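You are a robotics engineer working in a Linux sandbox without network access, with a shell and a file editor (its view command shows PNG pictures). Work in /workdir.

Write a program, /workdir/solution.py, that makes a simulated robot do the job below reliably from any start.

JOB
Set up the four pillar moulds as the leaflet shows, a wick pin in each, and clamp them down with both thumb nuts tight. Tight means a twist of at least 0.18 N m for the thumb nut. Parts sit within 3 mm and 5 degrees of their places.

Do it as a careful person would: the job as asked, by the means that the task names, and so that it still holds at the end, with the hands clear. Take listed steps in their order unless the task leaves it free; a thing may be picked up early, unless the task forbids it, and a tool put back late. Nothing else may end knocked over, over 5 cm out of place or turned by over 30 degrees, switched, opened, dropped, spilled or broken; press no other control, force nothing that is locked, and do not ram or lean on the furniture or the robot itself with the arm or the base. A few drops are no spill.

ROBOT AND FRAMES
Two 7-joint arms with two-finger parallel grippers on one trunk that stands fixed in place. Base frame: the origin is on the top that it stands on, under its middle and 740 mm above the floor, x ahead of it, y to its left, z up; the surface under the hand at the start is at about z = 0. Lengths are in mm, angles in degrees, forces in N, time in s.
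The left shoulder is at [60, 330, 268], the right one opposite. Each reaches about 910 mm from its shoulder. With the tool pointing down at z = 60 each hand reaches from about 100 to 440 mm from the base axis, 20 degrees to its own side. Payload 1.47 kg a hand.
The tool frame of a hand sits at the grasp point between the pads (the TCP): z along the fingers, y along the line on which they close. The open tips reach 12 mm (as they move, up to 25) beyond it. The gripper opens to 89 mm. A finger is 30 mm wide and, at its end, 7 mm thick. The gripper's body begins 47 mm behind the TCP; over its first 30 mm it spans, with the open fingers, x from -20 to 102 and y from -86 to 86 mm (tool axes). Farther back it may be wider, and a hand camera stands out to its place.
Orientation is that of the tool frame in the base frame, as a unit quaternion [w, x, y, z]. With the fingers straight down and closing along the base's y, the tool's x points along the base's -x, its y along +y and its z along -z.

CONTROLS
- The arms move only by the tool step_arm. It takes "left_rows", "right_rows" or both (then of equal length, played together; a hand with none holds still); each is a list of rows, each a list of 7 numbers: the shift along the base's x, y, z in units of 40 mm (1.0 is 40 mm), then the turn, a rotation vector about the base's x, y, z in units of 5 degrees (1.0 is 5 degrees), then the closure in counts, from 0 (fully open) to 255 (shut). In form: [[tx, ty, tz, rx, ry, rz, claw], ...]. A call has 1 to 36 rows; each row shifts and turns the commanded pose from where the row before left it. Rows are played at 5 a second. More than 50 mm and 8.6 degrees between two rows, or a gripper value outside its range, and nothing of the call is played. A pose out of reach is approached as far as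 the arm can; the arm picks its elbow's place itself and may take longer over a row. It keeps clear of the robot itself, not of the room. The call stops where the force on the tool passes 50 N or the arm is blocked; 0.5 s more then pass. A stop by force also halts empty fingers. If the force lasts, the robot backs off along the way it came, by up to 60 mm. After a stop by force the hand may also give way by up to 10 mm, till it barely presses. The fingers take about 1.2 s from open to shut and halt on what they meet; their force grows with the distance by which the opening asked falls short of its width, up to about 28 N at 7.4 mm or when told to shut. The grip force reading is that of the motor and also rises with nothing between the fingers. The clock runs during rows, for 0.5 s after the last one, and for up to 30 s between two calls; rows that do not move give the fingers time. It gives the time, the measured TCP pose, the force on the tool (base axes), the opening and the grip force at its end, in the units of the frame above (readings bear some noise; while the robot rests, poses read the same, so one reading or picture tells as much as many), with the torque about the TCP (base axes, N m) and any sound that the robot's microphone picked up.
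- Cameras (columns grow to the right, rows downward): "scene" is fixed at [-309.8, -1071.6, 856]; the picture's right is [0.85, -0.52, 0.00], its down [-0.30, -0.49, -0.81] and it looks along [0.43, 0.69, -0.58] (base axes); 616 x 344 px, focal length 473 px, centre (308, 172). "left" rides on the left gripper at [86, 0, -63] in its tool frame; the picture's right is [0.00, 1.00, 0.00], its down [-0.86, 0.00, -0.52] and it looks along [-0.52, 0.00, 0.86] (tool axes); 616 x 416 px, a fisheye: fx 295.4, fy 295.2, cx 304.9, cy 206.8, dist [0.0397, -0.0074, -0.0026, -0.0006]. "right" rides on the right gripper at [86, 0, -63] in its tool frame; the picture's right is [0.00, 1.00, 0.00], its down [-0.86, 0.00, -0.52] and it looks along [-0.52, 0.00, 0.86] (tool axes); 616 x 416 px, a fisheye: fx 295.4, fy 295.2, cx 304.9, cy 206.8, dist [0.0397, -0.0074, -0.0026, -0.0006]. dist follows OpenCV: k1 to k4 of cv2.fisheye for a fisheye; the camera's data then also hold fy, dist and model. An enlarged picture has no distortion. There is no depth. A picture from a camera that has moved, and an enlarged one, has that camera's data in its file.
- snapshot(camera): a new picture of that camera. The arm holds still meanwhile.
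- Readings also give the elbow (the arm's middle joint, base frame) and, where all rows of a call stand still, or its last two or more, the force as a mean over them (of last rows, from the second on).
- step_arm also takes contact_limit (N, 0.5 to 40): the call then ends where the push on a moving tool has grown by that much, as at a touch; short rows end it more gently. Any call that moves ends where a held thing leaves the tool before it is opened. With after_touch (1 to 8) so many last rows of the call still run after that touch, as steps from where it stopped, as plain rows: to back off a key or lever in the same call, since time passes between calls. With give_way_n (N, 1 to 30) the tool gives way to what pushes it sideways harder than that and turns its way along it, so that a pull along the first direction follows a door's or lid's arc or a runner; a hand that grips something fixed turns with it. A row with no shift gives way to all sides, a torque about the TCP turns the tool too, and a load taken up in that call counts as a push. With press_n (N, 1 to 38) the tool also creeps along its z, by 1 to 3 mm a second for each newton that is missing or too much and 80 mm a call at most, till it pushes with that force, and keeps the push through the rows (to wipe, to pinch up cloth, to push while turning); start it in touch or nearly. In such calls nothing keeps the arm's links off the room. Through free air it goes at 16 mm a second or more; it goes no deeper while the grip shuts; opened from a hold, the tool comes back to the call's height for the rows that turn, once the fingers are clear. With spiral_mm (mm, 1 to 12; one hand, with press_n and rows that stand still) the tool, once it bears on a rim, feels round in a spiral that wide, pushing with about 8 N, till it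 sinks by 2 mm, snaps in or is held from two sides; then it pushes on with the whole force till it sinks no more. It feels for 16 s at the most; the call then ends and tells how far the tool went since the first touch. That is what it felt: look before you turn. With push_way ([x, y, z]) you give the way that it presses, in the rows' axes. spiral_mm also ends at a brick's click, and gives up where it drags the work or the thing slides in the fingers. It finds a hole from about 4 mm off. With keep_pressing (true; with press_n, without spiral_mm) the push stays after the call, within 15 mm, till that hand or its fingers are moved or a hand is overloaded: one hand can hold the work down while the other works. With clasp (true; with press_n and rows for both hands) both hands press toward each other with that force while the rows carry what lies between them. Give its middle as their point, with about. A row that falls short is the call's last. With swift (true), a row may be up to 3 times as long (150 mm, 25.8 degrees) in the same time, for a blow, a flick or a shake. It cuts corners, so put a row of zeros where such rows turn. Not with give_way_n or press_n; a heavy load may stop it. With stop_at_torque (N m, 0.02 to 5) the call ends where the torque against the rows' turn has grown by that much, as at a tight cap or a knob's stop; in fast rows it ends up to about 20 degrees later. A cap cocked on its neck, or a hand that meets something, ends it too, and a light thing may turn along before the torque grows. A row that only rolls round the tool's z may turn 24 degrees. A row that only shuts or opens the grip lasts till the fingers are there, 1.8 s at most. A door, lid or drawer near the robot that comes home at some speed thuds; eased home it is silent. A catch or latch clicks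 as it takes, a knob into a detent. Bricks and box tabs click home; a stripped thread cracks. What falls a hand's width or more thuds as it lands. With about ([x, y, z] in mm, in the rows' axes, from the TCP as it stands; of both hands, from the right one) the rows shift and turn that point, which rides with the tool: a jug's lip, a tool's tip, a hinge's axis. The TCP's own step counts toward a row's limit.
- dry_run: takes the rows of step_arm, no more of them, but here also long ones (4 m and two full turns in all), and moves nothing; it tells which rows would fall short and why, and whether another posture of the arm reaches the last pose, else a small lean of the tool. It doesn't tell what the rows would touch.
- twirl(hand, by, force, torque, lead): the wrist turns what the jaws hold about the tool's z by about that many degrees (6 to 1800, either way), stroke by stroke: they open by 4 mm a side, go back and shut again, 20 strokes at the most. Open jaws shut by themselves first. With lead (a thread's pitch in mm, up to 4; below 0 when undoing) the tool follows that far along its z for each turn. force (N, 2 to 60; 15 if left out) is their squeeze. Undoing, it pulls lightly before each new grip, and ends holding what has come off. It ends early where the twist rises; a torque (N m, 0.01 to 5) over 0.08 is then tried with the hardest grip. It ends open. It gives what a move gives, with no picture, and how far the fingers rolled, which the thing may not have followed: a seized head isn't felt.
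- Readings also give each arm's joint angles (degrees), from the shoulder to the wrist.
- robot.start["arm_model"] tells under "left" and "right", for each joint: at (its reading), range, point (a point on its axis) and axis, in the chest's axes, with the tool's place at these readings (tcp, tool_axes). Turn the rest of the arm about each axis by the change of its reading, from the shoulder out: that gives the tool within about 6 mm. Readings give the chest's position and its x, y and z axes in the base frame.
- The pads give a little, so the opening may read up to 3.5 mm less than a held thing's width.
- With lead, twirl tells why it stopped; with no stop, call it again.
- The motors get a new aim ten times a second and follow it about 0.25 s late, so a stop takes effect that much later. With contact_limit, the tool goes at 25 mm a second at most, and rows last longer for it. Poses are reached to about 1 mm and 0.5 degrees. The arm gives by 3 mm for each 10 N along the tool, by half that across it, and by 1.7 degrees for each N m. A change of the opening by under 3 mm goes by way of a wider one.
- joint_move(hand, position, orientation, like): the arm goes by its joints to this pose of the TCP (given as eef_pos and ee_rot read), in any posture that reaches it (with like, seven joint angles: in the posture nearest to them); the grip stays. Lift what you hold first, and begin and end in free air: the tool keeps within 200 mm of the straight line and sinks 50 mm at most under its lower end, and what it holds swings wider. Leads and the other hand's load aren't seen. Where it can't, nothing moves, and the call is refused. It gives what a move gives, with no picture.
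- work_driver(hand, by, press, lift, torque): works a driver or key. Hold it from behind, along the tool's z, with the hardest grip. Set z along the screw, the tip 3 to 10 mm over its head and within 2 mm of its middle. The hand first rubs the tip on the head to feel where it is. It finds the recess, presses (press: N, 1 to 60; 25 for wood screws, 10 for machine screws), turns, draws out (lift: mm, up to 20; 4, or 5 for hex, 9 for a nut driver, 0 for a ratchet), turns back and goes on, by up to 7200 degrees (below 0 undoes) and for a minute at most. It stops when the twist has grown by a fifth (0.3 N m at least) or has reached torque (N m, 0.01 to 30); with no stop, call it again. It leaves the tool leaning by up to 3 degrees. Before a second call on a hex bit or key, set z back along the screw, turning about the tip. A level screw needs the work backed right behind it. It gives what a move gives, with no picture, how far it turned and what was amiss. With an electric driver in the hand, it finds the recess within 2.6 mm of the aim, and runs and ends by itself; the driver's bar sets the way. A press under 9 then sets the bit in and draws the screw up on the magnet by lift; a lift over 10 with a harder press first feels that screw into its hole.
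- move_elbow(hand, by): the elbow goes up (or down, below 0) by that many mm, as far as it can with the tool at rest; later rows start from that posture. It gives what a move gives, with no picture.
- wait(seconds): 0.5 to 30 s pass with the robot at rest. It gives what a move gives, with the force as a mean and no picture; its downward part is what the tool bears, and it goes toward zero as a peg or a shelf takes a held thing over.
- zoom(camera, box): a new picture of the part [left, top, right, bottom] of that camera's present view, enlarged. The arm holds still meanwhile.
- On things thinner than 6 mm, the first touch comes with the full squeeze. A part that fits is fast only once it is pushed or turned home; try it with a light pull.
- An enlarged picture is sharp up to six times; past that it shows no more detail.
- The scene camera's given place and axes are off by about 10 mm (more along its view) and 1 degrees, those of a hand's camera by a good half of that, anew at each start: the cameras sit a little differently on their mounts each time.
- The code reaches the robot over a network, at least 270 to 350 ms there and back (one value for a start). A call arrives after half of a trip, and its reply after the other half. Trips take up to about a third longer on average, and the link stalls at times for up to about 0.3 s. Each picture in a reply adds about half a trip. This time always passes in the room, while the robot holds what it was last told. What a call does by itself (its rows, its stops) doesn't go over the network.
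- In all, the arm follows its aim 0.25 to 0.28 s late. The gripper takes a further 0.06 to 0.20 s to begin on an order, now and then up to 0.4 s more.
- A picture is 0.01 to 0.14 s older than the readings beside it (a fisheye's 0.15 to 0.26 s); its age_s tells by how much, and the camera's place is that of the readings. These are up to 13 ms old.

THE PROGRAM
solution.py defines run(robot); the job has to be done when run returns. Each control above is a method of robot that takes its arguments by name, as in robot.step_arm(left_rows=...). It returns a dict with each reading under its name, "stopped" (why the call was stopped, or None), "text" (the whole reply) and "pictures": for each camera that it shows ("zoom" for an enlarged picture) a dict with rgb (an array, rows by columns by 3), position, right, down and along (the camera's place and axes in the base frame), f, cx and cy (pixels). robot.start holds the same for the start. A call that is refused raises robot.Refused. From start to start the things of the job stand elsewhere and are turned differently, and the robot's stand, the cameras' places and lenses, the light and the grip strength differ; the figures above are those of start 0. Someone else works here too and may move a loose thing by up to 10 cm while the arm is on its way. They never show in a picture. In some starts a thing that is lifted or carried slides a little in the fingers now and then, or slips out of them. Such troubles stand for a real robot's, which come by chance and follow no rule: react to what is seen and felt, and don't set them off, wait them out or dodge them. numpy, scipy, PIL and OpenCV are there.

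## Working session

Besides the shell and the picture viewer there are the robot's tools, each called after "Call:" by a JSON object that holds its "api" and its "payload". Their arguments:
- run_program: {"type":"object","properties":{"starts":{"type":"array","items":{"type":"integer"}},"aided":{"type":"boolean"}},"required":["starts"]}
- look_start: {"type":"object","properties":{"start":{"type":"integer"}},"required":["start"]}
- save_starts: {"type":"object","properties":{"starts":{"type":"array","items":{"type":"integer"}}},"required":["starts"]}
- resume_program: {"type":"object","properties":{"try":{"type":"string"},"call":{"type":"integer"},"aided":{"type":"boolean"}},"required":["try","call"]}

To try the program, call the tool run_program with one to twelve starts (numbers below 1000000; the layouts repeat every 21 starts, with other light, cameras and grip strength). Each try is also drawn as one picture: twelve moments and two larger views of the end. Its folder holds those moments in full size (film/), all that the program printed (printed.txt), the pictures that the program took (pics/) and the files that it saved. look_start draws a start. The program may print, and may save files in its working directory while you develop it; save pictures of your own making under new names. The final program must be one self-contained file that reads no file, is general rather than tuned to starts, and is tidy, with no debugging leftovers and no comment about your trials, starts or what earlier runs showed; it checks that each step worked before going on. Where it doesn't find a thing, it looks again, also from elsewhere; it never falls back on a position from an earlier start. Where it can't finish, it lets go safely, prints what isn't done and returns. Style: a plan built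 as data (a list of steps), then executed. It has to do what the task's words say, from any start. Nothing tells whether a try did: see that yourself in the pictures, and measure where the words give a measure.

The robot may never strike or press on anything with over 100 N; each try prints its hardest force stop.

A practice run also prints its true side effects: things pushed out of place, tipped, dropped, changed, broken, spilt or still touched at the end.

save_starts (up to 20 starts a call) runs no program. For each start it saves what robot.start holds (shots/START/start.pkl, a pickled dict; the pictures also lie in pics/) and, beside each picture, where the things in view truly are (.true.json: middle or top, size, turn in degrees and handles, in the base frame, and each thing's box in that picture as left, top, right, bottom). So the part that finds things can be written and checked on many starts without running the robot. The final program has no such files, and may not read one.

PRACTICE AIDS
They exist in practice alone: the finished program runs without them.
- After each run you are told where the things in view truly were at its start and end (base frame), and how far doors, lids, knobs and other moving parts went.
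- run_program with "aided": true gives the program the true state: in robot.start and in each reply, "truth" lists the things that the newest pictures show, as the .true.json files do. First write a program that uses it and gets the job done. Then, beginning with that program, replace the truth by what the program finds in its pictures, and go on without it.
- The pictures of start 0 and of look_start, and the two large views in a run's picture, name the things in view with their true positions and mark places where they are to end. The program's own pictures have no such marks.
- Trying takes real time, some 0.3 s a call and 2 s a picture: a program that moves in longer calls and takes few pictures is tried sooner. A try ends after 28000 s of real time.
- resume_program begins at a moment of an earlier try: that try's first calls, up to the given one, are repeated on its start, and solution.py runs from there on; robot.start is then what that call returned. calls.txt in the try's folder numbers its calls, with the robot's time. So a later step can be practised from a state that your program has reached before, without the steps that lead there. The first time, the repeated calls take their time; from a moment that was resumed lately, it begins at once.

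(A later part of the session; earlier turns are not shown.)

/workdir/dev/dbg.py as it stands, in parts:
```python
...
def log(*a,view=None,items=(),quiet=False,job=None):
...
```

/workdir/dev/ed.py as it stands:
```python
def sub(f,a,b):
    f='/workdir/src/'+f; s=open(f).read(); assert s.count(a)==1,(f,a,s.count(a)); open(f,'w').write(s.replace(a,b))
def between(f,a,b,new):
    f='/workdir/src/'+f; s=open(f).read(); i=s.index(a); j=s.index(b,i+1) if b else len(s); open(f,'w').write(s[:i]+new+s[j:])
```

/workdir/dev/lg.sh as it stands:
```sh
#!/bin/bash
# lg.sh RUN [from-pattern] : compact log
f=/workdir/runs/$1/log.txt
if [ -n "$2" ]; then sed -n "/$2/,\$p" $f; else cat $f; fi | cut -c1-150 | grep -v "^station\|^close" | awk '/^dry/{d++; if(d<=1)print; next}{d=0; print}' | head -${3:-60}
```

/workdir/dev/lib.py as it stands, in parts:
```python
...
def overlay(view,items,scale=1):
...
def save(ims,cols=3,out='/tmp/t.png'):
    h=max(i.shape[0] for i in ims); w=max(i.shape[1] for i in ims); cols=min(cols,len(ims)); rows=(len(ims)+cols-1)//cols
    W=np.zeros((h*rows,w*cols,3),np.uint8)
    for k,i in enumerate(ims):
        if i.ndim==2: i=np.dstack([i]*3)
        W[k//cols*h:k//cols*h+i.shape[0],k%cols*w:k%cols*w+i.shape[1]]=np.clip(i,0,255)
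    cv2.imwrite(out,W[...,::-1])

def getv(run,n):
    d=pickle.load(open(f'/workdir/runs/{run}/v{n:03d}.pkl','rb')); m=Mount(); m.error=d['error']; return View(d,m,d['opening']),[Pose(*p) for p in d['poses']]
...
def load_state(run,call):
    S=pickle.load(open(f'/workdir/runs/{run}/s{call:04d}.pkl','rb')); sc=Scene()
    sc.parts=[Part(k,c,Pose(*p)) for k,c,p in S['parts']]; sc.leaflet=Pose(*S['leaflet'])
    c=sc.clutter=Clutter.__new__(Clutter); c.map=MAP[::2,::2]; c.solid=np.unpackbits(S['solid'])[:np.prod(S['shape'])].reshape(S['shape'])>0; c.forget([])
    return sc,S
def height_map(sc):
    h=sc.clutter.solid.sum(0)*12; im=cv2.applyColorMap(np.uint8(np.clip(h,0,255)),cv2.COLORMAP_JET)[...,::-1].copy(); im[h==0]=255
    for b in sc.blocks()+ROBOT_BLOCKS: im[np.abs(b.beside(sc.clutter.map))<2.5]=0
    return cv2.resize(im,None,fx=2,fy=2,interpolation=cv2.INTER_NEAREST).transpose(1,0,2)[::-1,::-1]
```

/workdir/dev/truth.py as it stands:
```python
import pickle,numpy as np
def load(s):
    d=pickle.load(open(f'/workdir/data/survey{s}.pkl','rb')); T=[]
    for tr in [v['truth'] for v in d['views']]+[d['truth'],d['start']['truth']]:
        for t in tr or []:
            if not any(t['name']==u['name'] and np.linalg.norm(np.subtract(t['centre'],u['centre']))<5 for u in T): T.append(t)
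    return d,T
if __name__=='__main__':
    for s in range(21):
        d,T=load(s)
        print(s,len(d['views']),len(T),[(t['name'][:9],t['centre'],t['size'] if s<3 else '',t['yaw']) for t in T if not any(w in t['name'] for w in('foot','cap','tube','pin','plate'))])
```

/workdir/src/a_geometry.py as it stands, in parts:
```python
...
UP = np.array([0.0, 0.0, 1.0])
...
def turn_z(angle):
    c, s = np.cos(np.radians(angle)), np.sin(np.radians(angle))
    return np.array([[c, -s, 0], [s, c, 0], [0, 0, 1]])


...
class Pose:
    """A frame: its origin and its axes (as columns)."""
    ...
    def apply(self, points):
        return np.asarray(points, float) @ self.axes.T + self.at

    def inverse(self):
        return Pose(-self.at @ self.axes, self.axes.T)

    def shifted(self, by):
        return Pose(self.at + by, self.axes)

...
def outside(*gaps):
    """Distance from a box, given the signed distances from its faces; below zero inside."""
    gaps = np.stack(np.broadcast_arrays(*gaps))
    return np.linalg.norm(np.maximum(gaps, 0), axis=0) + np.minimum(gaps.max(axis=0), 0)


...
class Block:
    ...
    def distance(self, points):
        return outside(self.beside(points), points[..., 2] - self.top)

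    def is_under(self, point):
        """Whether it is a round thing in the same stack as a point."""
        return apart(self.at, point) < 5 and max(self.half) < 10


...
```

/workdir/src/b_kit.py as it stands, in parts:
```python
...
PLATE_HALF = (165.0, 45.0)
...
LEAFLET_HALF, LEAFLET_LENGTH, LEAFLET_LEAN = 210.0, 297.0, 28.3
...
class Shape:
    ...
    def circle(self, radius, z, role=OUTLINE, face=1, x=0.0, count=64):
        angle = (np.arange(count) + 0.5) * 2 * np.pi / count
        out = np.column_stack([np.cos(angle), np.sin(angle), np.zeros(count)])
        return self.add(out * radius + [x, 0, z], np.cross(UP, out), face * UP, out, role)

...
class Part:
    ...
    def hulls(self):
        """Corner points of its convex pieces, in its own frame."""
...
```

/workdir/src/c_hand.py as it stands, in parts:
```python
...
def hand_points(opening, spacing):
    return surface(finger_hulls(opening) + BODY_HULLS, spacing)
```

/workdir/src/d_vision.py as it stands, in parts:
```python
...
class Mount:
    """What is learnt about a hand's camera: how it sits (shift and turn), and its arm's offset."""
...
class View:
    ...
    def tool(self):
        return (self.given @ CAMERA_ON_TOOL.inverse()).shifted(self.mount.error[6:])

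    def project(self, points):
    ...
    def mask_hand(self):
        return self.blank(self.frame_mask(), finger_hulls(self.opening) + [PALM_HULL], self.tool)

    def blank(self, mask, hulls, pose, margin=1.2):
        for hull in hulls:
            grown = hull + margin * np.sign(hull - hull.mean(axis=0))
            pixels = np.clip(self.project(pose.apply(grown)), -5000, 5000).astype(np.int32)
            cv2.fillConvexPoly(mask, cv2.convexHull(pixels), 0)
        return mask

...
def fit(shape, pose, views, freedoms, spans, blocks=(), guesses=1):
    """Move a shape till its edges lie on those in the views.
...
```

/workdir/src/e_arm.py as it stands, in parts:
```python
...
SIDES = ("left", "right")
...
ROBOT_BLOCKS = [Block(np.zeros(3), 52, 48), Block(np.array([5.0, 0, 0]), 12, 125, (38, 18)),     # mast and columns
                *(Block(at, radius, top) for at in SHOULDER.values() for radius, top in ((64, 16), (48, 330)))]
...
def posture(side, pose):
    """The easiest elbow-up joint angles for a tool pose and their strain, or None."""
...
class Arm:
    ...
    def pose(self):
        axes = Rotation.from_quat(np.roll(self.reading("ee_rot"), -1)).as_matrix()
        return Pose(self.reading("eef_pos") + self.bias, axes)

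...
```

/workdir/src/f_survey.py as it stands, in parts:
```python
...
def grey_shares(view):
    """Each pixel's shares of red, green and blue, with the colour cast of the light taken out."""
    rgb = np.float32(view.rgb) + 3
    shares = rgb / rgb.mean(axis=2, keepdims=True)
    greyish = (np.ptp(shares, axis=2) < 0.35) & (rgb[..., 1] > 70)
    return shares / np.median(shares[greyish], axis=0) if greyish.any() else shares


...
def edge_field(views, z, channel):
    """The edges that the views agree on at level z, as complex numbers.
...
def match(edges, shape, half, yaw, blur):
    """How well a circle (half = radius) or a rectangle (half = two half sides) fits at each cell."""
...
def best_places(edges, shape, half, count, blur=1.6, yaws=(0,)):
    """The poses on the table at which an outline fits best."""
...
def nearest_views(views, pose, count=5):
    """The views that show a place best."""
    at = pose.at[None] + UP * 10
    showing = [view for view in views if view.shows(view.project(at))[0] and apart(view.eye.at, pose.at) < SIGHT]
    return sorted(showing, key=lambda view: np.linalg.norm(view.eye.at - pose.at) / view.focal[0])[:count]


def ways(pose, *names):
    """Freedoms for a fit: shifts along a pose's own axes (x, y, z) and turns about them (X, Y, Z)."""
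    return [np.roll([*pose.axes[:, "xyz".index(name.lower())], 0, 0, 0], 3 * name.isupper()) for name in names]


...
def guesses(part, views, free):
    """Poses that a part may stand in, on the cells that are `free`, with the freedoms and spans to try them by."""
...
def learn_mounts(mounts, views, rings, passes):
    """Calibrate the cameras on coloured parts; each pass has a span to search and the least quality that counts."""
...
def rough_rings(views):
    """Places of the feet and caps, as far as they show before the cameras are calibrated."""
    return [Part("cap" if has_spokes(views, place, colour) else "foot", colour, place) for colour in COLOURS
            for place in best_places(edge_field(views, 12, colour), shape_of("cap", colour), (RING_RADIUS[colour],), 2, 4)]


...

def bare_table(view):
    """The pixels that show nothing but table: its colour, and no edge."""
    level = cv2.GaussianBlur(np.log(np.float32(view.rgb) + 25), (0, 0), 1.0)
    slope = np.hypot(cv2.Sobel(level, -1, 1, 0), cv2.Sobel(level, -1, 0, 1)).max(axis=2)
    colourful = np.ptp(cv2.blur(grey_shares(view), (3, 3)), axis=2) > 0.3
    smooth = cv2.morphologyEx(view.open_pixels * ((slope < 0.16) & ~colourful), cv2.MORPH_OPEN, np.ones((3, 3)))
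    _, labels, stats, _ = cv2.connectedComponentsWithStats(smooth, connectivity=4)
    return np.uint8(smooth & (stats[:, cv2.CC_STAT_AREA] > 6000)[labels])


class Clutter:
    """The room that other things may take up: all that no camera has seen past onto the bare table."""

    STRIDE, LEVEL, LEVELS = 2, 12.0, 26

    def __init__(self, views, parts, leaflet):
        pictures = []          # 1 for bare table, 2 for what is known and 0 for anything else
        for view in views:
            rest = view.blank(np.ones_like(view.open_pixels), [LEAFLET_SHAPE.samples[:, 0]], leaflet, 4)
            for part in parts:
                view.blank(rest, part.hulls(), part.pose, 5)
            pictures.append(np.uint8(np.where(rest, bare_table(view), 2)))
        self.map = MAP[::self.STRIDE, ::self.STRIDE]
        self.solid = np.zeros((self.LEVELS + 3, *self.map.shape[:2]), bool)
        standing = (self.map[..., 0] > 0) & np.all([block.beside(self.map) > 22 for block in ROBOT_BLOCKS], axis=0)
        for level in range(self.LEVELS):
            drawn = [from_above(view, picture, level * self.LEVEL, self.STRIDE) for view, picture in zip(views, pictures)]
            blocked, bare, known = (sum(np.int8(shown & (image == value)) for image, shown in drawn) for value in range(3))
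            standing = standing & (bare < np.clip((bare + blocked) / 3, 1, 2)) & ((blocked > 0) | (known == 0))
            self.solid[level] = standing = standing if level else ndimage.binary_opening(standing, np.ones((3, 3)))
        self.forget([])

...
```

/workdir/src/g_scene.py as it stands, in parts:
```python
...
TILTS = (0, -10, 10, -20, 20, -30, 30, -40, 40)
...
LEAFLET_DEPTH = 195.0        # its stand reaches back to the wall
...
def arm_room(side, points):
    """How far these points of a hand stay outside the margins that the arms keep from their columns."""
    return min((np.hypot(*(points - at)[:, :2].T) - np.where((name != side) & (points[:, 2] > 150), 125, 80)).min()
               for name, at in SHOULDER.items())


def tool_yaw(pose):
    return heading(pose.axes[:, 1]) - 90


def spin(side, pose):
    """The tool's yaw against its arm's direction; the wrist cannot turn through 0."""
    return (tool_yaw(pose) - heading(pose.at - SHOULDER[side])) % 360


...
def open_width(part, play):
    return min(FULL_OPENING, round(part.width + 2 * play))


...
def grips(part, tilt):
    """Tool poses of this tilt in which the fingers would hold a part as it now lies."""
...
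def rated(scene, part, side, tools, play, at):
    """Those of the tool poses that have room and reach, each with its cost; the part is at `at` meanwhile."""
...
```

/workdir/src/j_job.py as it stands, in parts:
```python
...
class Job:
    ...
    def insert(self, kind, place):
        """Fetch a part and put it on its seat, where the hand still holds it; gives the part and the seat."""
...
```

View /tmp/t.png

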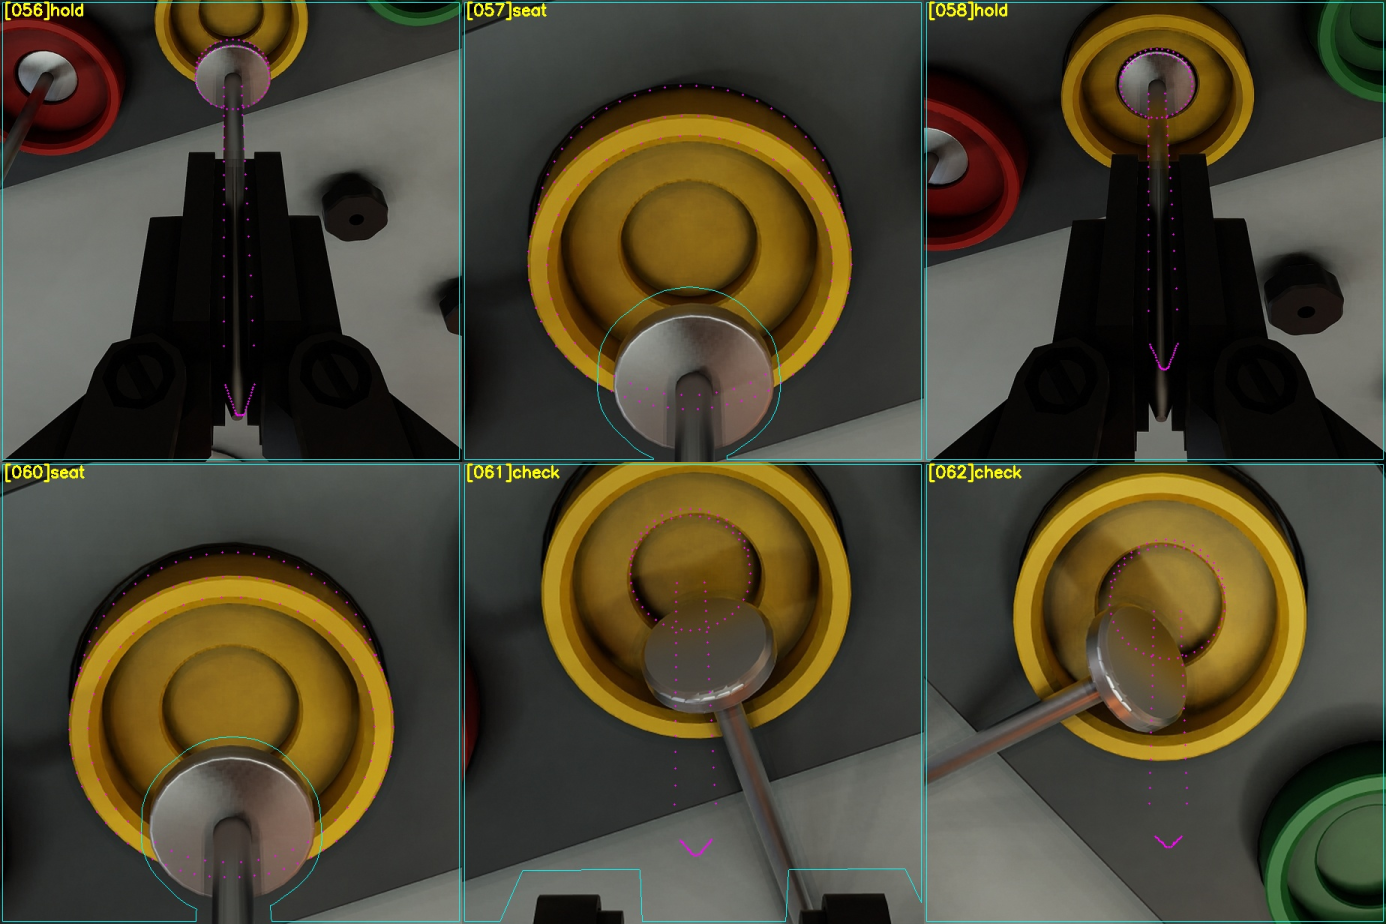

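```bash
cd /workdir
python3 - <<'E'
import glob,re
import numpy as np
for f in sorted(glob.glob('runs/018*/log.txt')+glob.glob('runs/020*/log.txt')):
    cur='';out=[];n=0
    for l in open(f):
        if l.startswith('=='): cur=' '.join(l.split()[1:3]); n+=1
        if l.startswith('hold'):
            a=re.findall(r'\[([^\]]*)\]',l); d=np.array(a[0].split(),float); r=np.array(a[1].split(),float)
            q=l.split(']')[2].split()[:2]
            if np.linalg.norm(d)>2: out.append(f"{cur}: d={d.round(1)} rock={r[1]:.1f} q={q} {a[2]}")
        if 'left the tool' in l and l.startswith('stopped'): out.append(cur+' DROP')
        if l.startswith('TROUBLE') and 'nut' not in l: out.append('   '+l.strip()[:80])
    print(f.split('/')[1],n,'grasps'); 
    if '33' not in f:
      last=None
      for o in out:
        if o!=last: print('    ',o)
        last=o
E
```

```text
018_start1 12 grasps
     yellow foot DROP
        TROUBLE the left arm did not get through (stopped in row 11 (left hand): the hel
     pin left: d=[-0.1 -0.2 13.3] rock=-0.8 q=['0.84', '8'] 052
     pin left: d=[ 0.5 -0.5  3. ] rock=0.4 q=['0.84', '1'] 056
        TROUBLE the red tube is not where it was
        TROUBLE the fingers cannot get at the green tube
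018_start10 17 grasps
     pin right: d=[ 1.8 -0.2 -2.8] rock=1.5 q=['0.81', '8'] 055
     pin right: d=[-1.6 -0.3  2.4] rock=-1.4 q=['0.75', '8'] 057
     green tube: d=[ 5.3  0.  -0.4] rock=4.9 q=['0.88', '1'] 077
     green tube: d=[ 2.6  0.1 -0.4] rock=2.4 q=['0.82', '1'] 080
     green tube: d=[ 2.9 -0.1 -2.6] rock=3.1 q=['0.91', '1'] 081
        TROUBLE the red cap is not where it was
        TROUBLE the left arm did not get through (None)
        TROUBLE the fingers cannot get at the bar
018_start15 18 grasps
     yellow tube: d=[-2.8  0.  -0.1] rock=-2.5 q=['0.91', '1'] 071
        TROUBLE the bar is not where it was
     bar left: d=[-0.6 -0.4 -4.8] rock=-2.4 q=['0.83', '1'] 119
        TROUBLE the bar has slid too far in the fingers
        TROUBLE there is no place to put the bar down
018_start7 18 grasps
        TROUBLE the yellow cap is not where it was
     bar left: d=[-0.9 -0.4 -5.1] rock=-3.7 q=['0.81', '1'] 112
        TROUBLE the bar has slid too far in the fingers
        TROUBLE there is no place to put the bar down
020_start1 21 grasps
        TROUBLE the green foot is not where it was
     pin left: d=[ 1.2 -0.5  2. ] rock=0.9 q=['0.61', '0.83'] 055
     pin left: d=[-0.3 -0.2  4.9] rock=0.6 q=['0.56', '0.87'] 059
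     blue tube: d=[-1.1 -0.4  2. ] rock=0.2 q=['0.81', '0.99'] 083
     blue tube: d=[ 0.4 -0.   4. ] rock=0.0 q=['0.58', '0.9'] 085
     bar left: d=[-0.4  0.  -2.3] rock=-1.2 q=['0.81', '0.81'] 116
020_start24 23 grasps
020_start25 3 grasps
        TROUBLE the yellow foot is not where it was
        TROUBLE the fingers cannot get at the green foot
020_start26 0 grasps
020_start27 18 grasps
020_start29 22 grasps
     blue foot DROP
        TROUBLE the left arm did not get through (stopped in row 21 (left hand): the hel
     pin left: d=[ 0.8 -0.2 10. ] rock=0.6 q=['0.47', '0.82'] 055
        TROUBLE the blue cap is not where it was
        TROUBLE the right arm did not get through (None)
020_start30 23 grasps
     pin left: d=[ 1.4 -0.3  8.9] rock=1.1 q=['0.37', '0.66'] 052
     pin left: d=[-1.1  0.   3.8] rock=-0.8 q=['0.54', '0.78'] 055
020_start32 25 grasps
        TROUBLE the red foot is not where it was
     yellow foot: d=[-2.3 -0.6  0.6] rock=-0.4 q=['0.76', '0.76'] 038
     bar right: d=[-0.3  0.2  2.4] rock=-1.0 q=['0.92', '0.92'] 129
020_start33 11 grasps
020_start34 1 grasps
        TROUBLE the fingers cannot get at the yellow foot
020_start35 21 grasps
020_start42 23 grasps
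     bar right: d=[-0.2 -1.   2.7] rock=-0.6 q=['0.73', '0.77'] 108
```

```bash
cd /workdir; ls runs/020_start25/s*.pkl runs/020_start27/s*.pkl runs/020_start34/s*.pkl | tr '\n' ' '; dev/lg.sh 020_start25 "STEP set in the foot of the green" 14;  dev/lg.sh 020_start27 "STEP screw on" 14; dev/lg.sh 020_start34 "STEP set in the foot of the yellow" 8; cat runs/020_start26/log.txt | grep -v station | head -30
```

```text
runs/020_start25/s0081.pkl runs/020_start25/s0104.pkl runs/020_start25/s0126.pkl runs/020_start25/s0147.pkl runs/020_start25/s0149.pkl runs/020_start25/s0151.pkl runs/020_start27/s0081.pkl runs/020_start27/s0103.pkl runs/020_start27/s0130.pkl runs/020_start27/s0153.pkl runs/020_start27/s0186.pkl runs/020_start27/s0207.pkl runs/020_start27/s0229.pkl runs/020_start27/s0251.pkl runs/020_start27/s0272.pkl runs/020_start27/s0294.pkl runs/020_start27/s0315.pkl runs/020_start27/s0345.pkl runs/020_start27/s0366.pkl runs/020_start27/s0389.pkl runs/020_start27/s0412.pkl runs/020_start27/s0435.pkl runs/020_start27/s0455.pkl runs/020_start27/s0506.pkl runs/020_start27/s0526.pkl runs/020_start27/s0538.pkl runs/020_start27/s0540.pkl runs/020_start27/s0542.pkl runs/020_start34/s0081.pkl runs/020_start34/s0107.pkl runs/020_start34/s0109.pkl runs/020_start34/s0111.pkl runs/020_start34/s0113.pkl runs/020_start34/s0115.pkl STEP set in the foot of the green mould call 147 t=295
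TROUBLE the fingers cannot get at the green foot 
STEP set in the foot of the green mould call 149 t=299
TROUBLE the fingers cannot get at the green foot 
STEP set in the foot of the green mould call 151 t=302
TROUBLE the fingers cannot get at the green foot 
STEP set in the foot of the green mould call 151 t=302
TROUBLE the fingers cannot get at the green foot 
STEP set in the foot of the green mould call 151 t=302
TROUBLE the fingers cannot get at the green foot 
STEP set in the foot of the green mould call 151 t=302
TROUBLE the fingers cannot get at the green foot 
STEP screw on the nut at the red end call 506 t=848
== nut left 0.23 70.0 0.0 857.1 
see nut [ 0.7  -0.69  0.  ] 0.81 [115]
see nut [-0.22 -0.05  0.  ] 0.91 [116]
grip 29.1 28.4 [-1.01 -0.48 -0.97] [ 0.1 -0.1 -0.1] 
hold [-0.12 -0.55 -0.52] [ 0.  -0.4 -0. ] 0.87 0.87 [117]
seat [0.21 0.71 0.  ] 1.0 44 [118]
ready [-0.32 -0.05  0.01] [ 0.34 -0.14  0.04] 
touch [0.58 0.05 0.51] [ 0.1 -0.2  0.1] 
twirl 540 540.0 None None [401.45 340.96 163.71] 43.6 916.3 
gauge 134.26 0.82 [119]
STEP run down the nut at the red end call 526 t=916
twirl 900 900.0 None None [402.35 341.15 162.51] 43.3 984.5 
gauge 132.51 0.75 [120]
STEP set in the foot of the yellow mould call 107 t=230
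TROUBLE the fingers cannot get at the yellow foot 
STEP set in the foot of the yellow mould call 109 t=240
TROUBLE the fingers cannot get at the yellow foot 
STEP set in the foot of the yellow mould call 111 t=248
TROUBLE the fingers cannot get at the yellow foot 
STEP set in the foot of the yellow mould call 113 t=255
TROUBLE the fingers cannot get at the yellow foot 
found red cap [ 63.13 -91.69   0.  ] 0.0 1.0 
found blue cap [ 239.46 -132.97    0.  ] 0.0 1.0 
found red foot [306.4  387.32   0.  ] 0.0 0.99 
found yellow cap [ 522.88 -193.64    0.  ] 0.0 0.98 
found green foot [182.66 231.09   0.  ] 0.0 0.98 
found blue foot [309.2  478.36   0.  ] 0.0 0.98 
found green cap [167.36  64.85   0.  ] 0.0 0.95 
found yellow foot [133.11 436.35   0.  ] 0.0 0.87 
found blue tube [228.56 146.33   0.  ] 0.0 0.94 
found yellow tube [389.83 432.35   0.  ] 0.0 0.92 
found red tube [216.58 355.59   0.  ] 0.0 0.89 
found green tube [469.89 460.48   0.  ] 0.0 0.87 
found bar [435.91 125.36  13.86] 0.1 0.82 
found pin [ 414.14 -145.03    0.  ] 0.0 0.88 
found pin [426.33 -91.4    0.  ] 0.0 0.83 
found pin [ 357.5  -185.16    0.  ] 0.0 0.82 
found pin [381.   -49.16   0.  ] 0.0 0.81 
found nut [303.7  564.15   0.  ] 0.0 0.96 
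found nut [ 341.96 -113.84    0.  ] 0.0 0.95 
```

```bash
cd /workdir; cat runs/020_start26/printed.txt; cat > /tmp/a.py <<'E'
import sys; sys.path.insert(0,'dev')
from lib import *
ims=[]
for run,call,name in (('020_start25',147,'green foot'),('020_start27',540,'nut'),('020_start34',107,'yellow foot')):
    sc,S=load_state(run,call)
    filled=[sc.parts[i] for i in S['filled'].values()]
    part=[p for p in sc.parts if str(p)==name and p not in filled][0]
    print(run,part,part.pose.at,'leaflet',sc.leaflet.at,sc.leaflet.yaw, 'local',sc.leaflet.inverse().apply(part.pose.at))
    for tilt in TILTS:
        for side in SIDES:
            r=rated(sc,part,side,grips(part,tilt),7,part.pose.at)
            if r: print('  ',tilt,side,len(r),[(round(tool_yaw(t)),round(c)) for t,c in sorted(r,key=lambda x:x[1])[:4]])
    ims.append(height_map(sc))
save([i[60:] for i in ims],2)
E
python3 /tmp/a.py; grep -A3 "^dry" runs/020_start25/log.txt | head -12 | cut -c1-330
```

```text
Stopped: not found: plate. Not done: set in the foot of the red mould.
020_start25 green foot [ 71.81 231.79   0.  ] leaflet [498.37  26.57   0.  ] -0.008070387287222362 local [-426.58  205.16    0.  ]
020_start27 nut [660.2  367.07   0.  ] leaflet [549.6  113.86   0.  ] 1.3687250731273415 local [116.62 250.5    0.  ]
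020_start34 yellow foot [599.18 420.94   0.  ] leaflet [506.41 143.44   0.  ] 1.374866434504702 local [ 99.41 275.2    0.  ]
```

View /tmp/t.png

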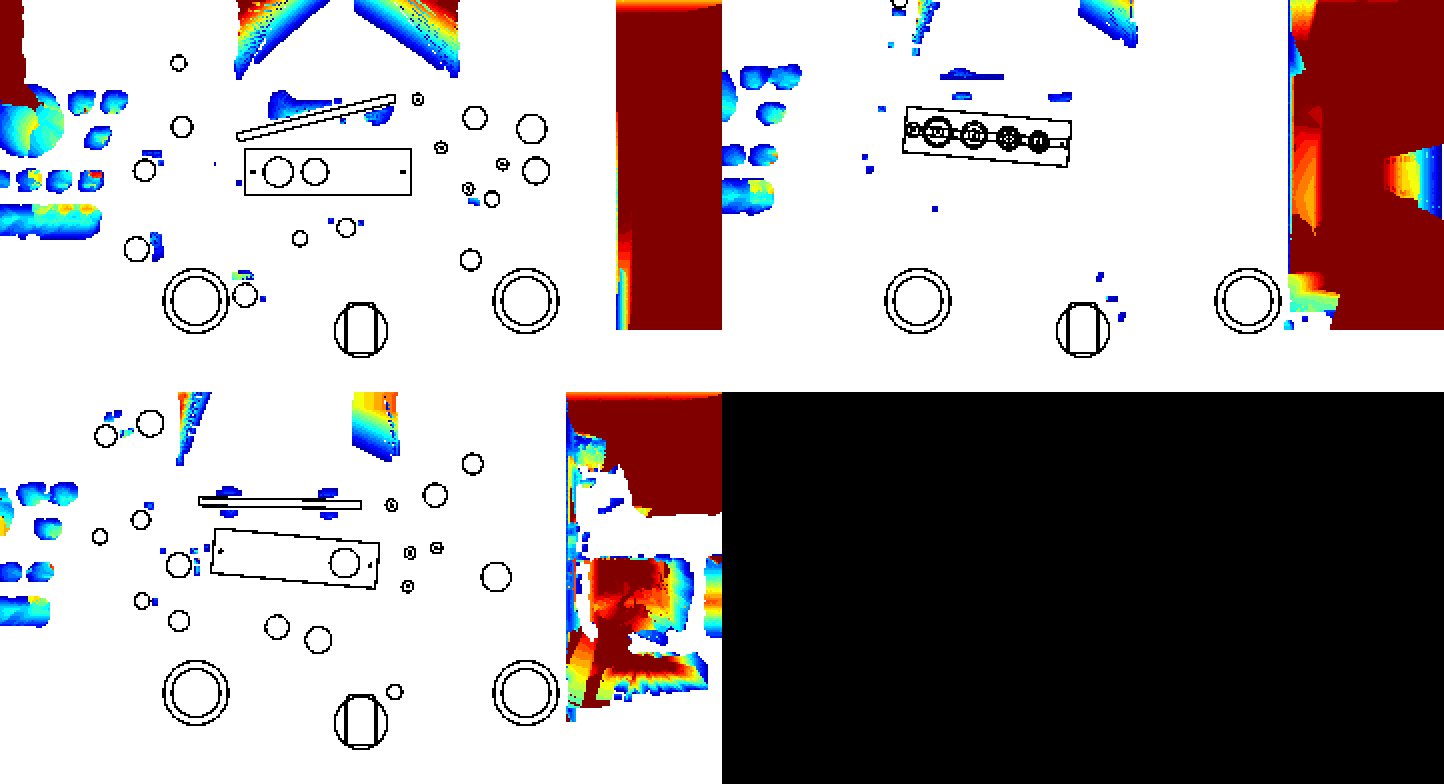

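```bash
cd /workdir; cat >> dev/lib.py <<'E'
def why(sc,part,side,tool,play=7):
    pts=np.vstack([tool.apply(hand_points(open_width(part,g),5)) for g in (0,play)])
    blocks=[b for b in sc.blocks([part]) if not b.is_under(part.pose.at)]
    back,along,up=sc.leaflet.inverse().apply(pts).T; s,c=np.sin(np.radians(LEAFLET_LEAN)),np.cos(np.radians(LEAFLET_LEAN))
    P=[posture(side,tool.shifted(UP*r)) for r in (0,160)]
    return dict(spin=spin(side,tool),parts=min(b.distance(pts).min() for b in blocks),robot=min(b.distance(pts).min() for b in ROBOT_BLOCKS),
      leaf=outside(up*s-back*c,np.abs(along)-LEAFLET_HALF,up-LEAFLET_LENGTH*c).min()-3,wall=sc.leaflet.at[0]+LEAFLET_DEPTH-pts[:,0].max(),clut=sc.clutter.distance(pts).min(),
      arm=min(arm_room(side,pts+UP*r) for r in (0,110)),low=pts[:,2].min(),strain=max(p[1] for p in P) if all(P) else -1)
E
cat > /tmp/a.py <<'E'
import sys; sys.path.insert(0,'dev')
from lib import *
for run,call,name in (('020_start25',147,'green foot'),('020_start27',540,'nut'),('020_start34',107,'yellow foot')):
    sc,S=load_state(run,call)
    filled=[sc.parts[i] for i in S['filled'].values()]
    part=[p for p in sc.parts if str(p)==name and p not in filled][0]
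    print(run,part,part.pose.at)
    R=[]
    for tilt in TILTS:
        for side in SIDES:
            for t in grips(part,tilt):
                w=why(sc,part,side,t)
                if w['strain']>=0: R.append((min(w['parts'],w['robot'],w['leaf'],w['wall'],w['arm']+9),side,tilt,tool_yaw(t),w))
    R.sort(key=lambda r:-r[0])
    for r in R[:7]: print('  ',r[1:3],round(r[3]),{k:round(v) for k,v in r[4].items()})
E
python3 /tmp/a.py
```

```text
020_start25 green foot [ 71.81 231.79   0.  ]
   ('left', -40) -260 {'spin': 183, 'parts': 63, 'robot': 24, 'leaf': 332, 'wall': 535, 'clut': 0, 'arm': 5, 'low': 8, 'strain': 6}
   ('left', -30) -260 {'spin': 183, 'parts': 67, 'robot': 22, 'leaf': 336, 'wall': 539, 'clut': 0, 'arm': 4, 'low': 8, 'strain': 19}
   ('left', -40) 90 {'spin': 174, 'parts': 76, 'robot': 23, 'leaf': 338, 'wall': 545, 'clut': 0, 'arm': 3, 'low': 8, 'strain': 13}
   ('left', -30) 90 {'spin': 174, 'parts': 86, 'robot': 20, 'leaf': 341, 'wall': 545, 'clut': 0, 'arm': 3, 'low': 8, 'strain': 18}
   ('left', -40) -250 {'spin': 192, 'parts': 40, 'robot': 20, 'leaf': 327, 'wall': 500, 'clut': 0, 'arm': 1, 'low': 8, 'strain': 9}
   ('left', -30) -250 {'spin': 192, 'parts': 49, 'robot': 18, 'leaf': 333, 'wall': 513, 'clut': 0, 'arm': 0, 'low': 8, 'strain': 20}
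   ('left', -40) 80 {'spin': 165, 'parts': 74, 'robot': 19, 'leaf': 346, 'wall': 553, 'clut': 0, 'arm': -1, 'low': 8, 'strain': 6}
020_start27 nut [660.2  367.07   0.  ]
   ('left', -40) -80 {'spin': 275, 'parts': 151, 'robot': 466, 'leaf': 19, 'wall': 21, 'clut': 0, 'arm': 448, 'low': 5, 'strain': 47}
   ('left', -30) -80 {'spin': 276, 'parts': 152, 'robot': 467, 'leaf': 18, 'wall': 19, 'clut': 0, 'arm': 448, 'low': 5, 'strain': 39}
   ('left', -40) -70 {'spin': 285, 'parts': 143, 'robot': 459, 'leaf': 15, 'wall': 30, 'clut': 0, 'arm': 441, 'low': 5, 'strain': 51}
   ('left', -20) -80 {'spin': 276, 'parts': 153, 'robot': 468, 'leaf': 15, 'wall': 18, 'clut': 0, 'arm': 449, 'low': 5, 'strain': 27}
   ('left', 40) -260 {'spin': 95, 'parts': 151, 'robot': 466, 'leaf': 14, 'wall': 21, 'clut': 0, 'arm': 448, 'low': 5, 'strain': 47}
   ('left', -30) -70 {'spin': 286, 'parts': 145, 'robot': 462, 'leaf': 14, 'wall': 27, 'clut': 0, 'arm': 443, 'low': 5, 'strain': 43}
   ('left', -20) -90 {'spin': 266, 'parts': 158, 'robot': 473, 'leaf': 17, 'wall': 14, 'clut': 0, 'arm': 452, 'low': 5, 'strain': 25}
020_start34 yellow foot [599.18 420.94   0.  ]
   ('left', -10) -110 {'spin': 240, 'parts': 19, 'robot': 424, 'leaf': 21, 'wall': 21, 'clut': 0, 'arm': 402, 'low': 8, 'strain': 12}
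   ('left', -10) -120 {'spin': 230, 'parts': 15, 'robot': 433, 'leaf': 22, 'wall': 13, 'clut': 0, 'arm': 411, 'low': 8, 'strain': 10}
   ('left', -20) -100 {'spin': 250, 'parts': 7, 'robot': 422, 'leaf': 40, 'wall': 19, 'clut': 0, 'arm': 400, 'low': 8, 'strain': 23}
   ('left', 20) -220 {'spin': 130, 'parts': 7, 'robot': 376, 'leaf': 7, 'wall': 42, 'clut': 0, 'arm': 344, 'low': 8, 'strain': 35}
   ('left', -20) -40 {'spin': 310, 'parts': 7, 'robot': 377, 'leaf': 16, 'wall': 64, 'clut': 0, 'arm': 345, 'low': 8, 'strain': 35}
   ('left', -20) -110 {'spin': 240, 'parts': 6, 'robot': 431, 'leaf': 34, 'wall': 9, 'clut': 0, 'arm': 409, 'low': 8, 'strain': 20}
   ('left', -10) -40 {'spin': 310, 'parts': 17, 'robot': 403, 'leaf': 6, 'wall': 54, 'clut': 0, 'arm': 371, 'low': 8, 'strain': 16}
```

```bash
cd /workdir; cat > /tmp/a.py <<'E'
import sys; sys.path.insert(0,'dev')
from lib import *
ims=[]
for run,call,at in (('020_start25',147,[72,232,0]),('020_start27',540,[660,367,0]),('020_start34',107,[599,421,0])):
    sc,S=load_state(run,call)
    V=[getv(run,n)[0] for n in range(1,17)]
    for v,n in zip(V,range(1,17)):
        side='right' if n<=8 else 'left'
        v.mount.error=S['arms'][side][0]; v.open_pixels=v.mask_hand()
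    N=nearest_views(V,Pose(at),2)
    for v in N:
        im=v.rgb.copy(); b=bare_table(v)
        cv2.drawContours(im,cv2.findContours(b,cv2.RETR_LIST,cv2.CHAIN_APPROX_NONE)[0],-1,(0,255,0),1)
        cv2.circle(im,tuple(int(x) for x in v.project(np.array(at,float))),3,(255,0,255),-1)
        ims.append(im)
save(ims,2)
E
python3 /tmp/a.py
```

```text
(no output)
```

View /tmp/t.png

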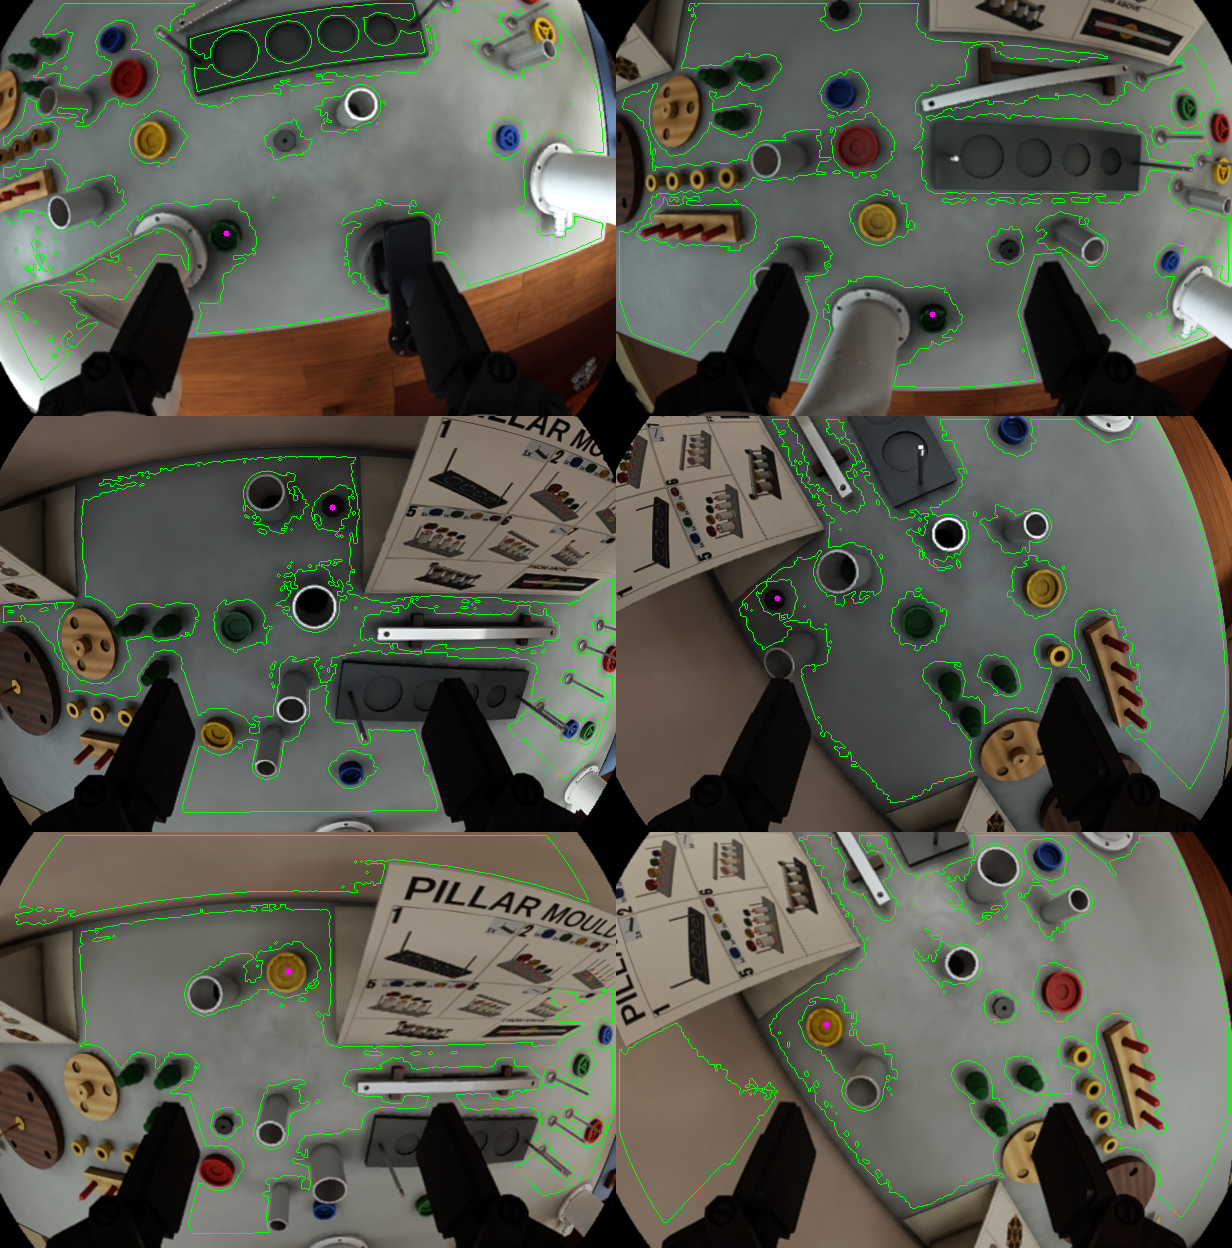

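```bash
cd /workdir; cat > /tmp/e.py <<'E'
import sys; sys.path.insert(0,'dev')
from ed import *
between('f_survey.py','def bare_table','class Clutter','''def bare_table(view, shaded):
    """The pixels that show nothing but table: its colour, and no edge but for soft shadows where it is `shaded`."""
    level = cv2.GaussianBlur(np.log(np.float32(view.rgb) + 25), (0, 0), 1.0)
    slope = np.hypot(cv2.Sobel(level, -1, 1, 0), cv2.Sobel(level, -1, 0, 1)).max(axis=2)
    colourful = np.ptp(cv2.blur(grey_shares(view), (3, 3)), axis=2) > 0.3
    smooth = view.open_pixels * ((slope < np.where(shaded, 0.5, 0.2)) & ~colourful)
    smooth = cv2.morphologyEx(smooth, cv2.MORPH_OPEN, np.ones((3, 3)))
    _, labels, stats, _ = cv2.connectedComponentsWithStats(smooth, connectivity=4)
    return np.uint8(smooth & (stats[:, cv2.CC_STAT_AREA] > 6000)[labels])


''')
sub('f_survey.py','''            for part in parts:
                view.blank(rest, part.hulls(), part.pose, 5)
            pictures.append(np.uint8(np.where(rest, bare_table(view), 2)))
''','''            lit = np.ones_like(rest)
            for part in parts:
                view.blank(rest, part.hulls(), part.pose, 5)
                view.blank(lit, [hull * [1, 1, 0] for hull in part.hulls()], part.pose, 30)
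            pictures.append(np.uint8(np.where(rest, bare_table(view, lit == 0), 2)))
''')
E
python3 /tmp/e.py
cat >> dev/lib.py <<'E'
def run_views(run,S=None):
    V=[];sides=[]
    for l in open(f'/workdir/runs/{run}/log.txt'):
        if l.startswith('station'): sides.append((l.split()[1],int(l.split('[')[-1].split(']')[0])))
        elif l.startswith('found'): break
    M={s:Mount() for s in SIDES}
    for side,n in sides:
        v=getv(run,n)[0]; v.mount=M[side]
        if S: v.mount.error=S['arms'][side][0]; v.open_pixels=v.mask_hand()
        V.append(v)
    return V,M
def first_state(run): return load_state(run,int(sorted(glob.glob(f'/workdir/runs/{run}/s0*.pkl'))[0][-8:-4]))
E
cat > /tmp/a.py <<'E'
import sys; sys.path.insert(0,'dev')
from lib import *
ims=[]
for s in (25,27,34,32,35,29):
    run='020_start%d'%s
    sc,S=first_state(run); V,_=run_views(run,S)
    sc.clutter=Clutter(V,sc.parts,sc.leaflet)
    ims.append(height_map(sc)[10:420,:620])
save(ims,2)
E
python3 /tmp/a.py; cp /tmp/t.png /tmp/t1.png
cat > /tmp/b.py <<'E'
import sys; sys.path.insert(0,'dev')
from lib import *
run='020_start26'
V,M=run_views(run); print(len(V))
learn_mounts(list(M.values()),V,rough_rings(V),((16, 0.3), (6, 0.5), (3, 0.7)))
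print([m.error for m in M.values()])
p=Part('plate'); ims=[]
for pose,fr,sp in guesses(p,V,True):
    N=nearest_views(V,pose); f=fit(p.shape,pose,N,fr,sp); print(pose.at,pose.yaw,f.pose.at,f.pose.yaw,f.quality)
    if not ims or f.quality>best: best=f.quality; ims=[overlay(v,[(p.shape,f.pose)]) for v in N[:2]]
save(ims,2)
E
python3 /tmp/b.py
```

```text
16
[array([ 0.51,  6.62,  4.51,  0.48,  0.22,  0.07, -0.25,  0.13,  0.  ]), array([-0.78, -3.57, 16.05,  0.52,  0.02,  0.08,  0.26, -0.13, -0.07])]
[ 656. -580.    0.] 90.0 [ 658.27 -580.59    0.  ] 91.07551365041225 0.16115286713985486
[ 656. -580.    0.] -90.00000000000001 [ 658.62 -580.58    0.  ] -88.81940802421508 0.16268808553282907
[ 654. -262.    0.] 90.0 [ 655.3  -260.45    0.  ] 89.99183085778591 0.14162824022988668
[ 654. -262.    0.] -90.00000000000001 [ 655.31 -260.64    0.  ] -90.02691056087043 0.1451114513796845
```

View /tmp/t1.png

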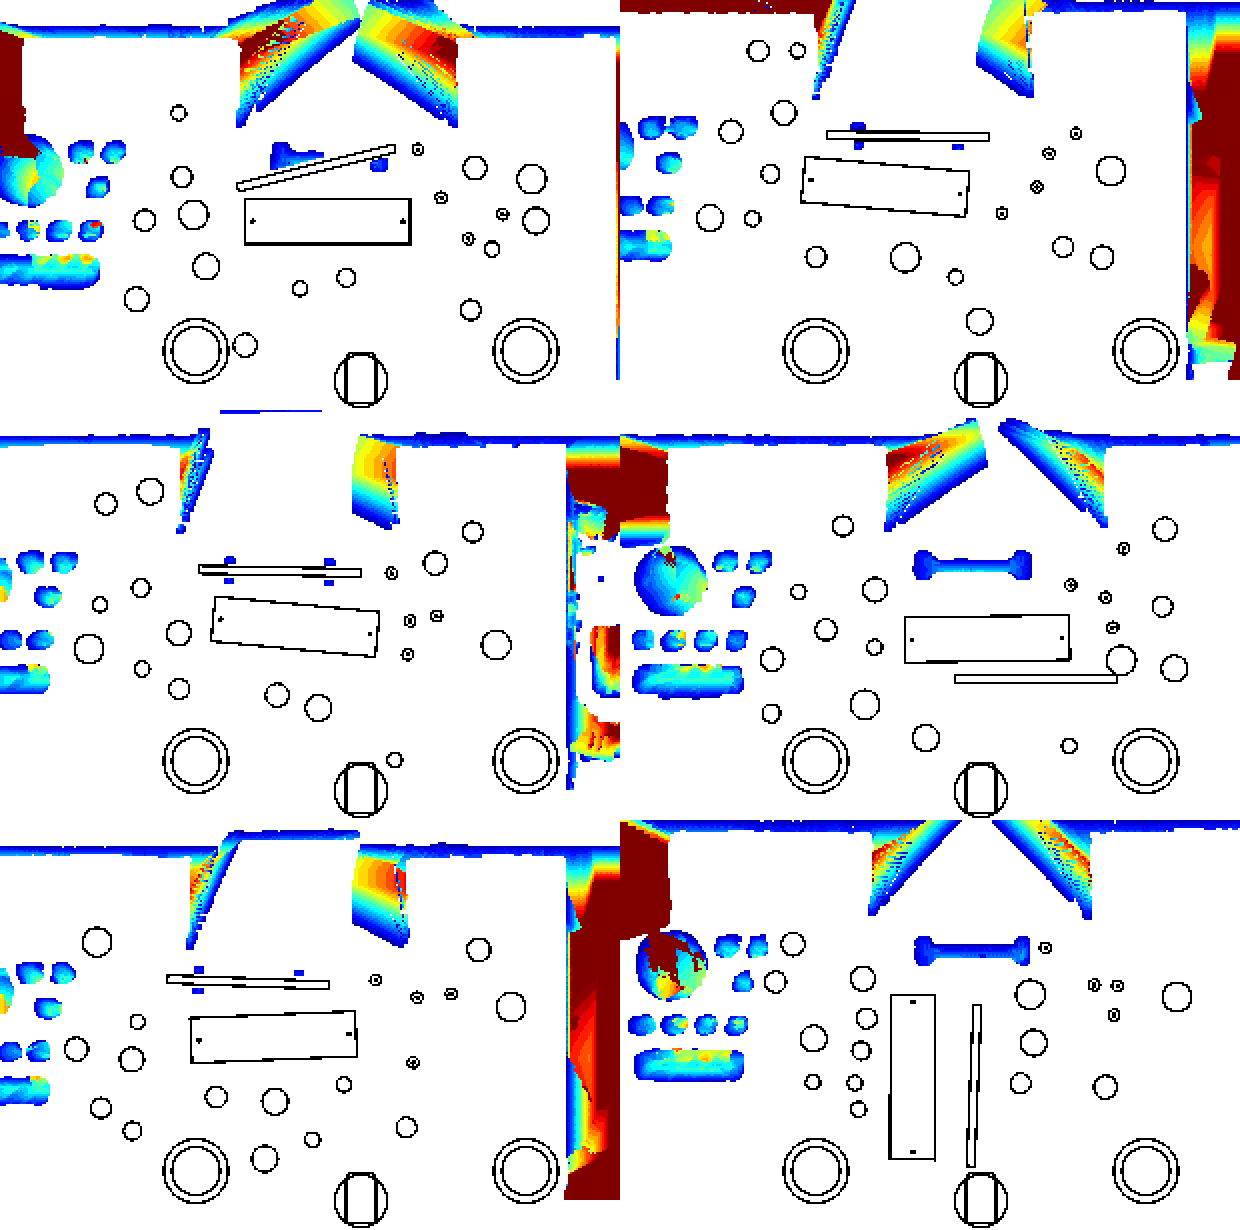

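View /tmp/t.png

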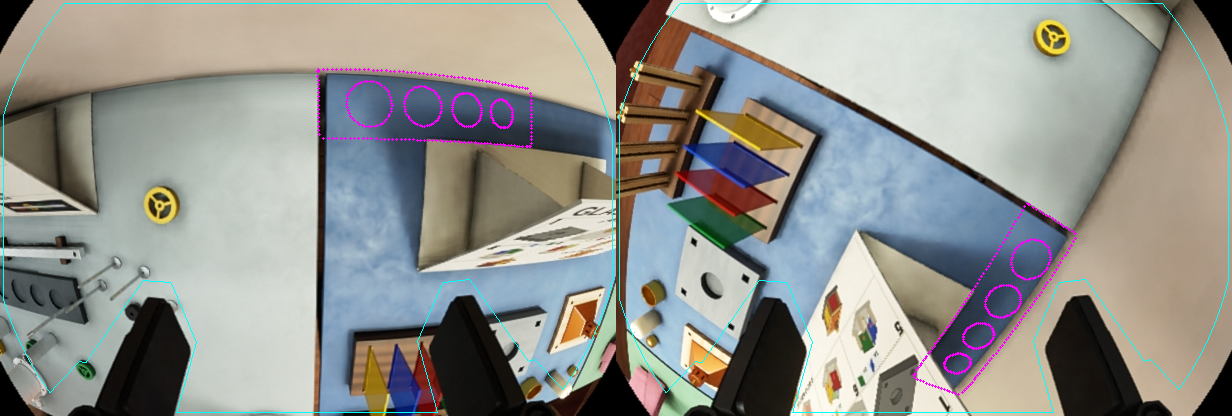

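```bash
cd /workdir; cat > /tmp/b.py <<'E'
import sys; sys.path.insert(0,'dev')
from lib import *
for s in (26,25,27,33,35,1):
    run='020_start%d'%s
    V,M=run_views(run)
    learn_mounts(list(M.values()),V,rough_rings(V),((16, 0.3), (6, 0.5), (3, 0.7)))
    p=Part('plate'); out=[]
    t=time.time()
    E=edge_field(V, 14, "light")
    for place in best_places(E, p.shape, PLATE_HALF, 7, 3, range(0, 180, 3)):
        q=max(fit(p.shape,place@Pose(0*UP,turn_z(flip)),nearest_views(V,place),ways(place,*"xyZ"),[14,5,2]).quality for flip in (0,180))
        sc=match(E,p.shape,np.array(PLATE_HALF),place.yaw,3)[int((place.at[1]+720)/2),int((place.at[0]+120)/2)]
        out.append((int(place.at[0]),int(place.at[1]),round(float(sc),2),round(q,2)))
    print(s,out,round(time.time()-t))
E
python3 /tmp/b.py
```

```text
26 [(656, -580, 0.26, 0.16), (654, -262, 0.24, 0.15), (342, 164, 0.24, 0.94), (656, -528, 0.23, 0.16), (656, -554, 0.23, 0.16), (656, -502, 0.22, 0.15), (656, -470, 0.21, 0.15)] 8
25 [(320, 66, 0.28, 0.94), (654, -354, 0.24, 0.21), (656, 516, 0.23, 0.19), (478, 100, 0.23, 0.24), (486, 70, 0.23, 0.24), (320, 92, 0.22, 0.44), (320, 40, 0.22, 0.51)] 10
27 [(388, 180, 0.28, 0.95), (392, 206, 0.26, 0.95), (386, 154, 0.24, 0.36), (396, 254, 0.23, 0.49), (704, -580, 0.23, 0.22), (400, 290, 0.22, 0.31), (704, -260, 0.22, 0.21)] 7
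33 [(398, 130, 0.27, 0.94), (702, -308, 0.25, 0.2), (396, 104, 0.24, 0.94), (702, -628, 0.22, 0.17), (400, 162, 0.22, 0.54), (448, 128, 0.21, 0.21), (702, -552, 0.2, 0.15)] 11
35 [(328, 168, 0.28, 0.94), (328, 194, 0.26, 0.94), (656, -578, 0.26, 0.2), (330, 142, 0.25, 0.46), (450, 178, 0.23, 0.26), (450, 212, 0.23, 0.22), (656, -524, 0.23, 0.18)] 11
1 [(394, 106, 0.28, 0.91), (704, -308, 0.24, 0.18), (448, 108, 0.24, 0.21), (390, 70, 0.24, 0.43), (396, 132, 0.22, 0.41), (404, 200, 0.22, 0.33), (400, 170, 0.21, 0.5)] 11
```

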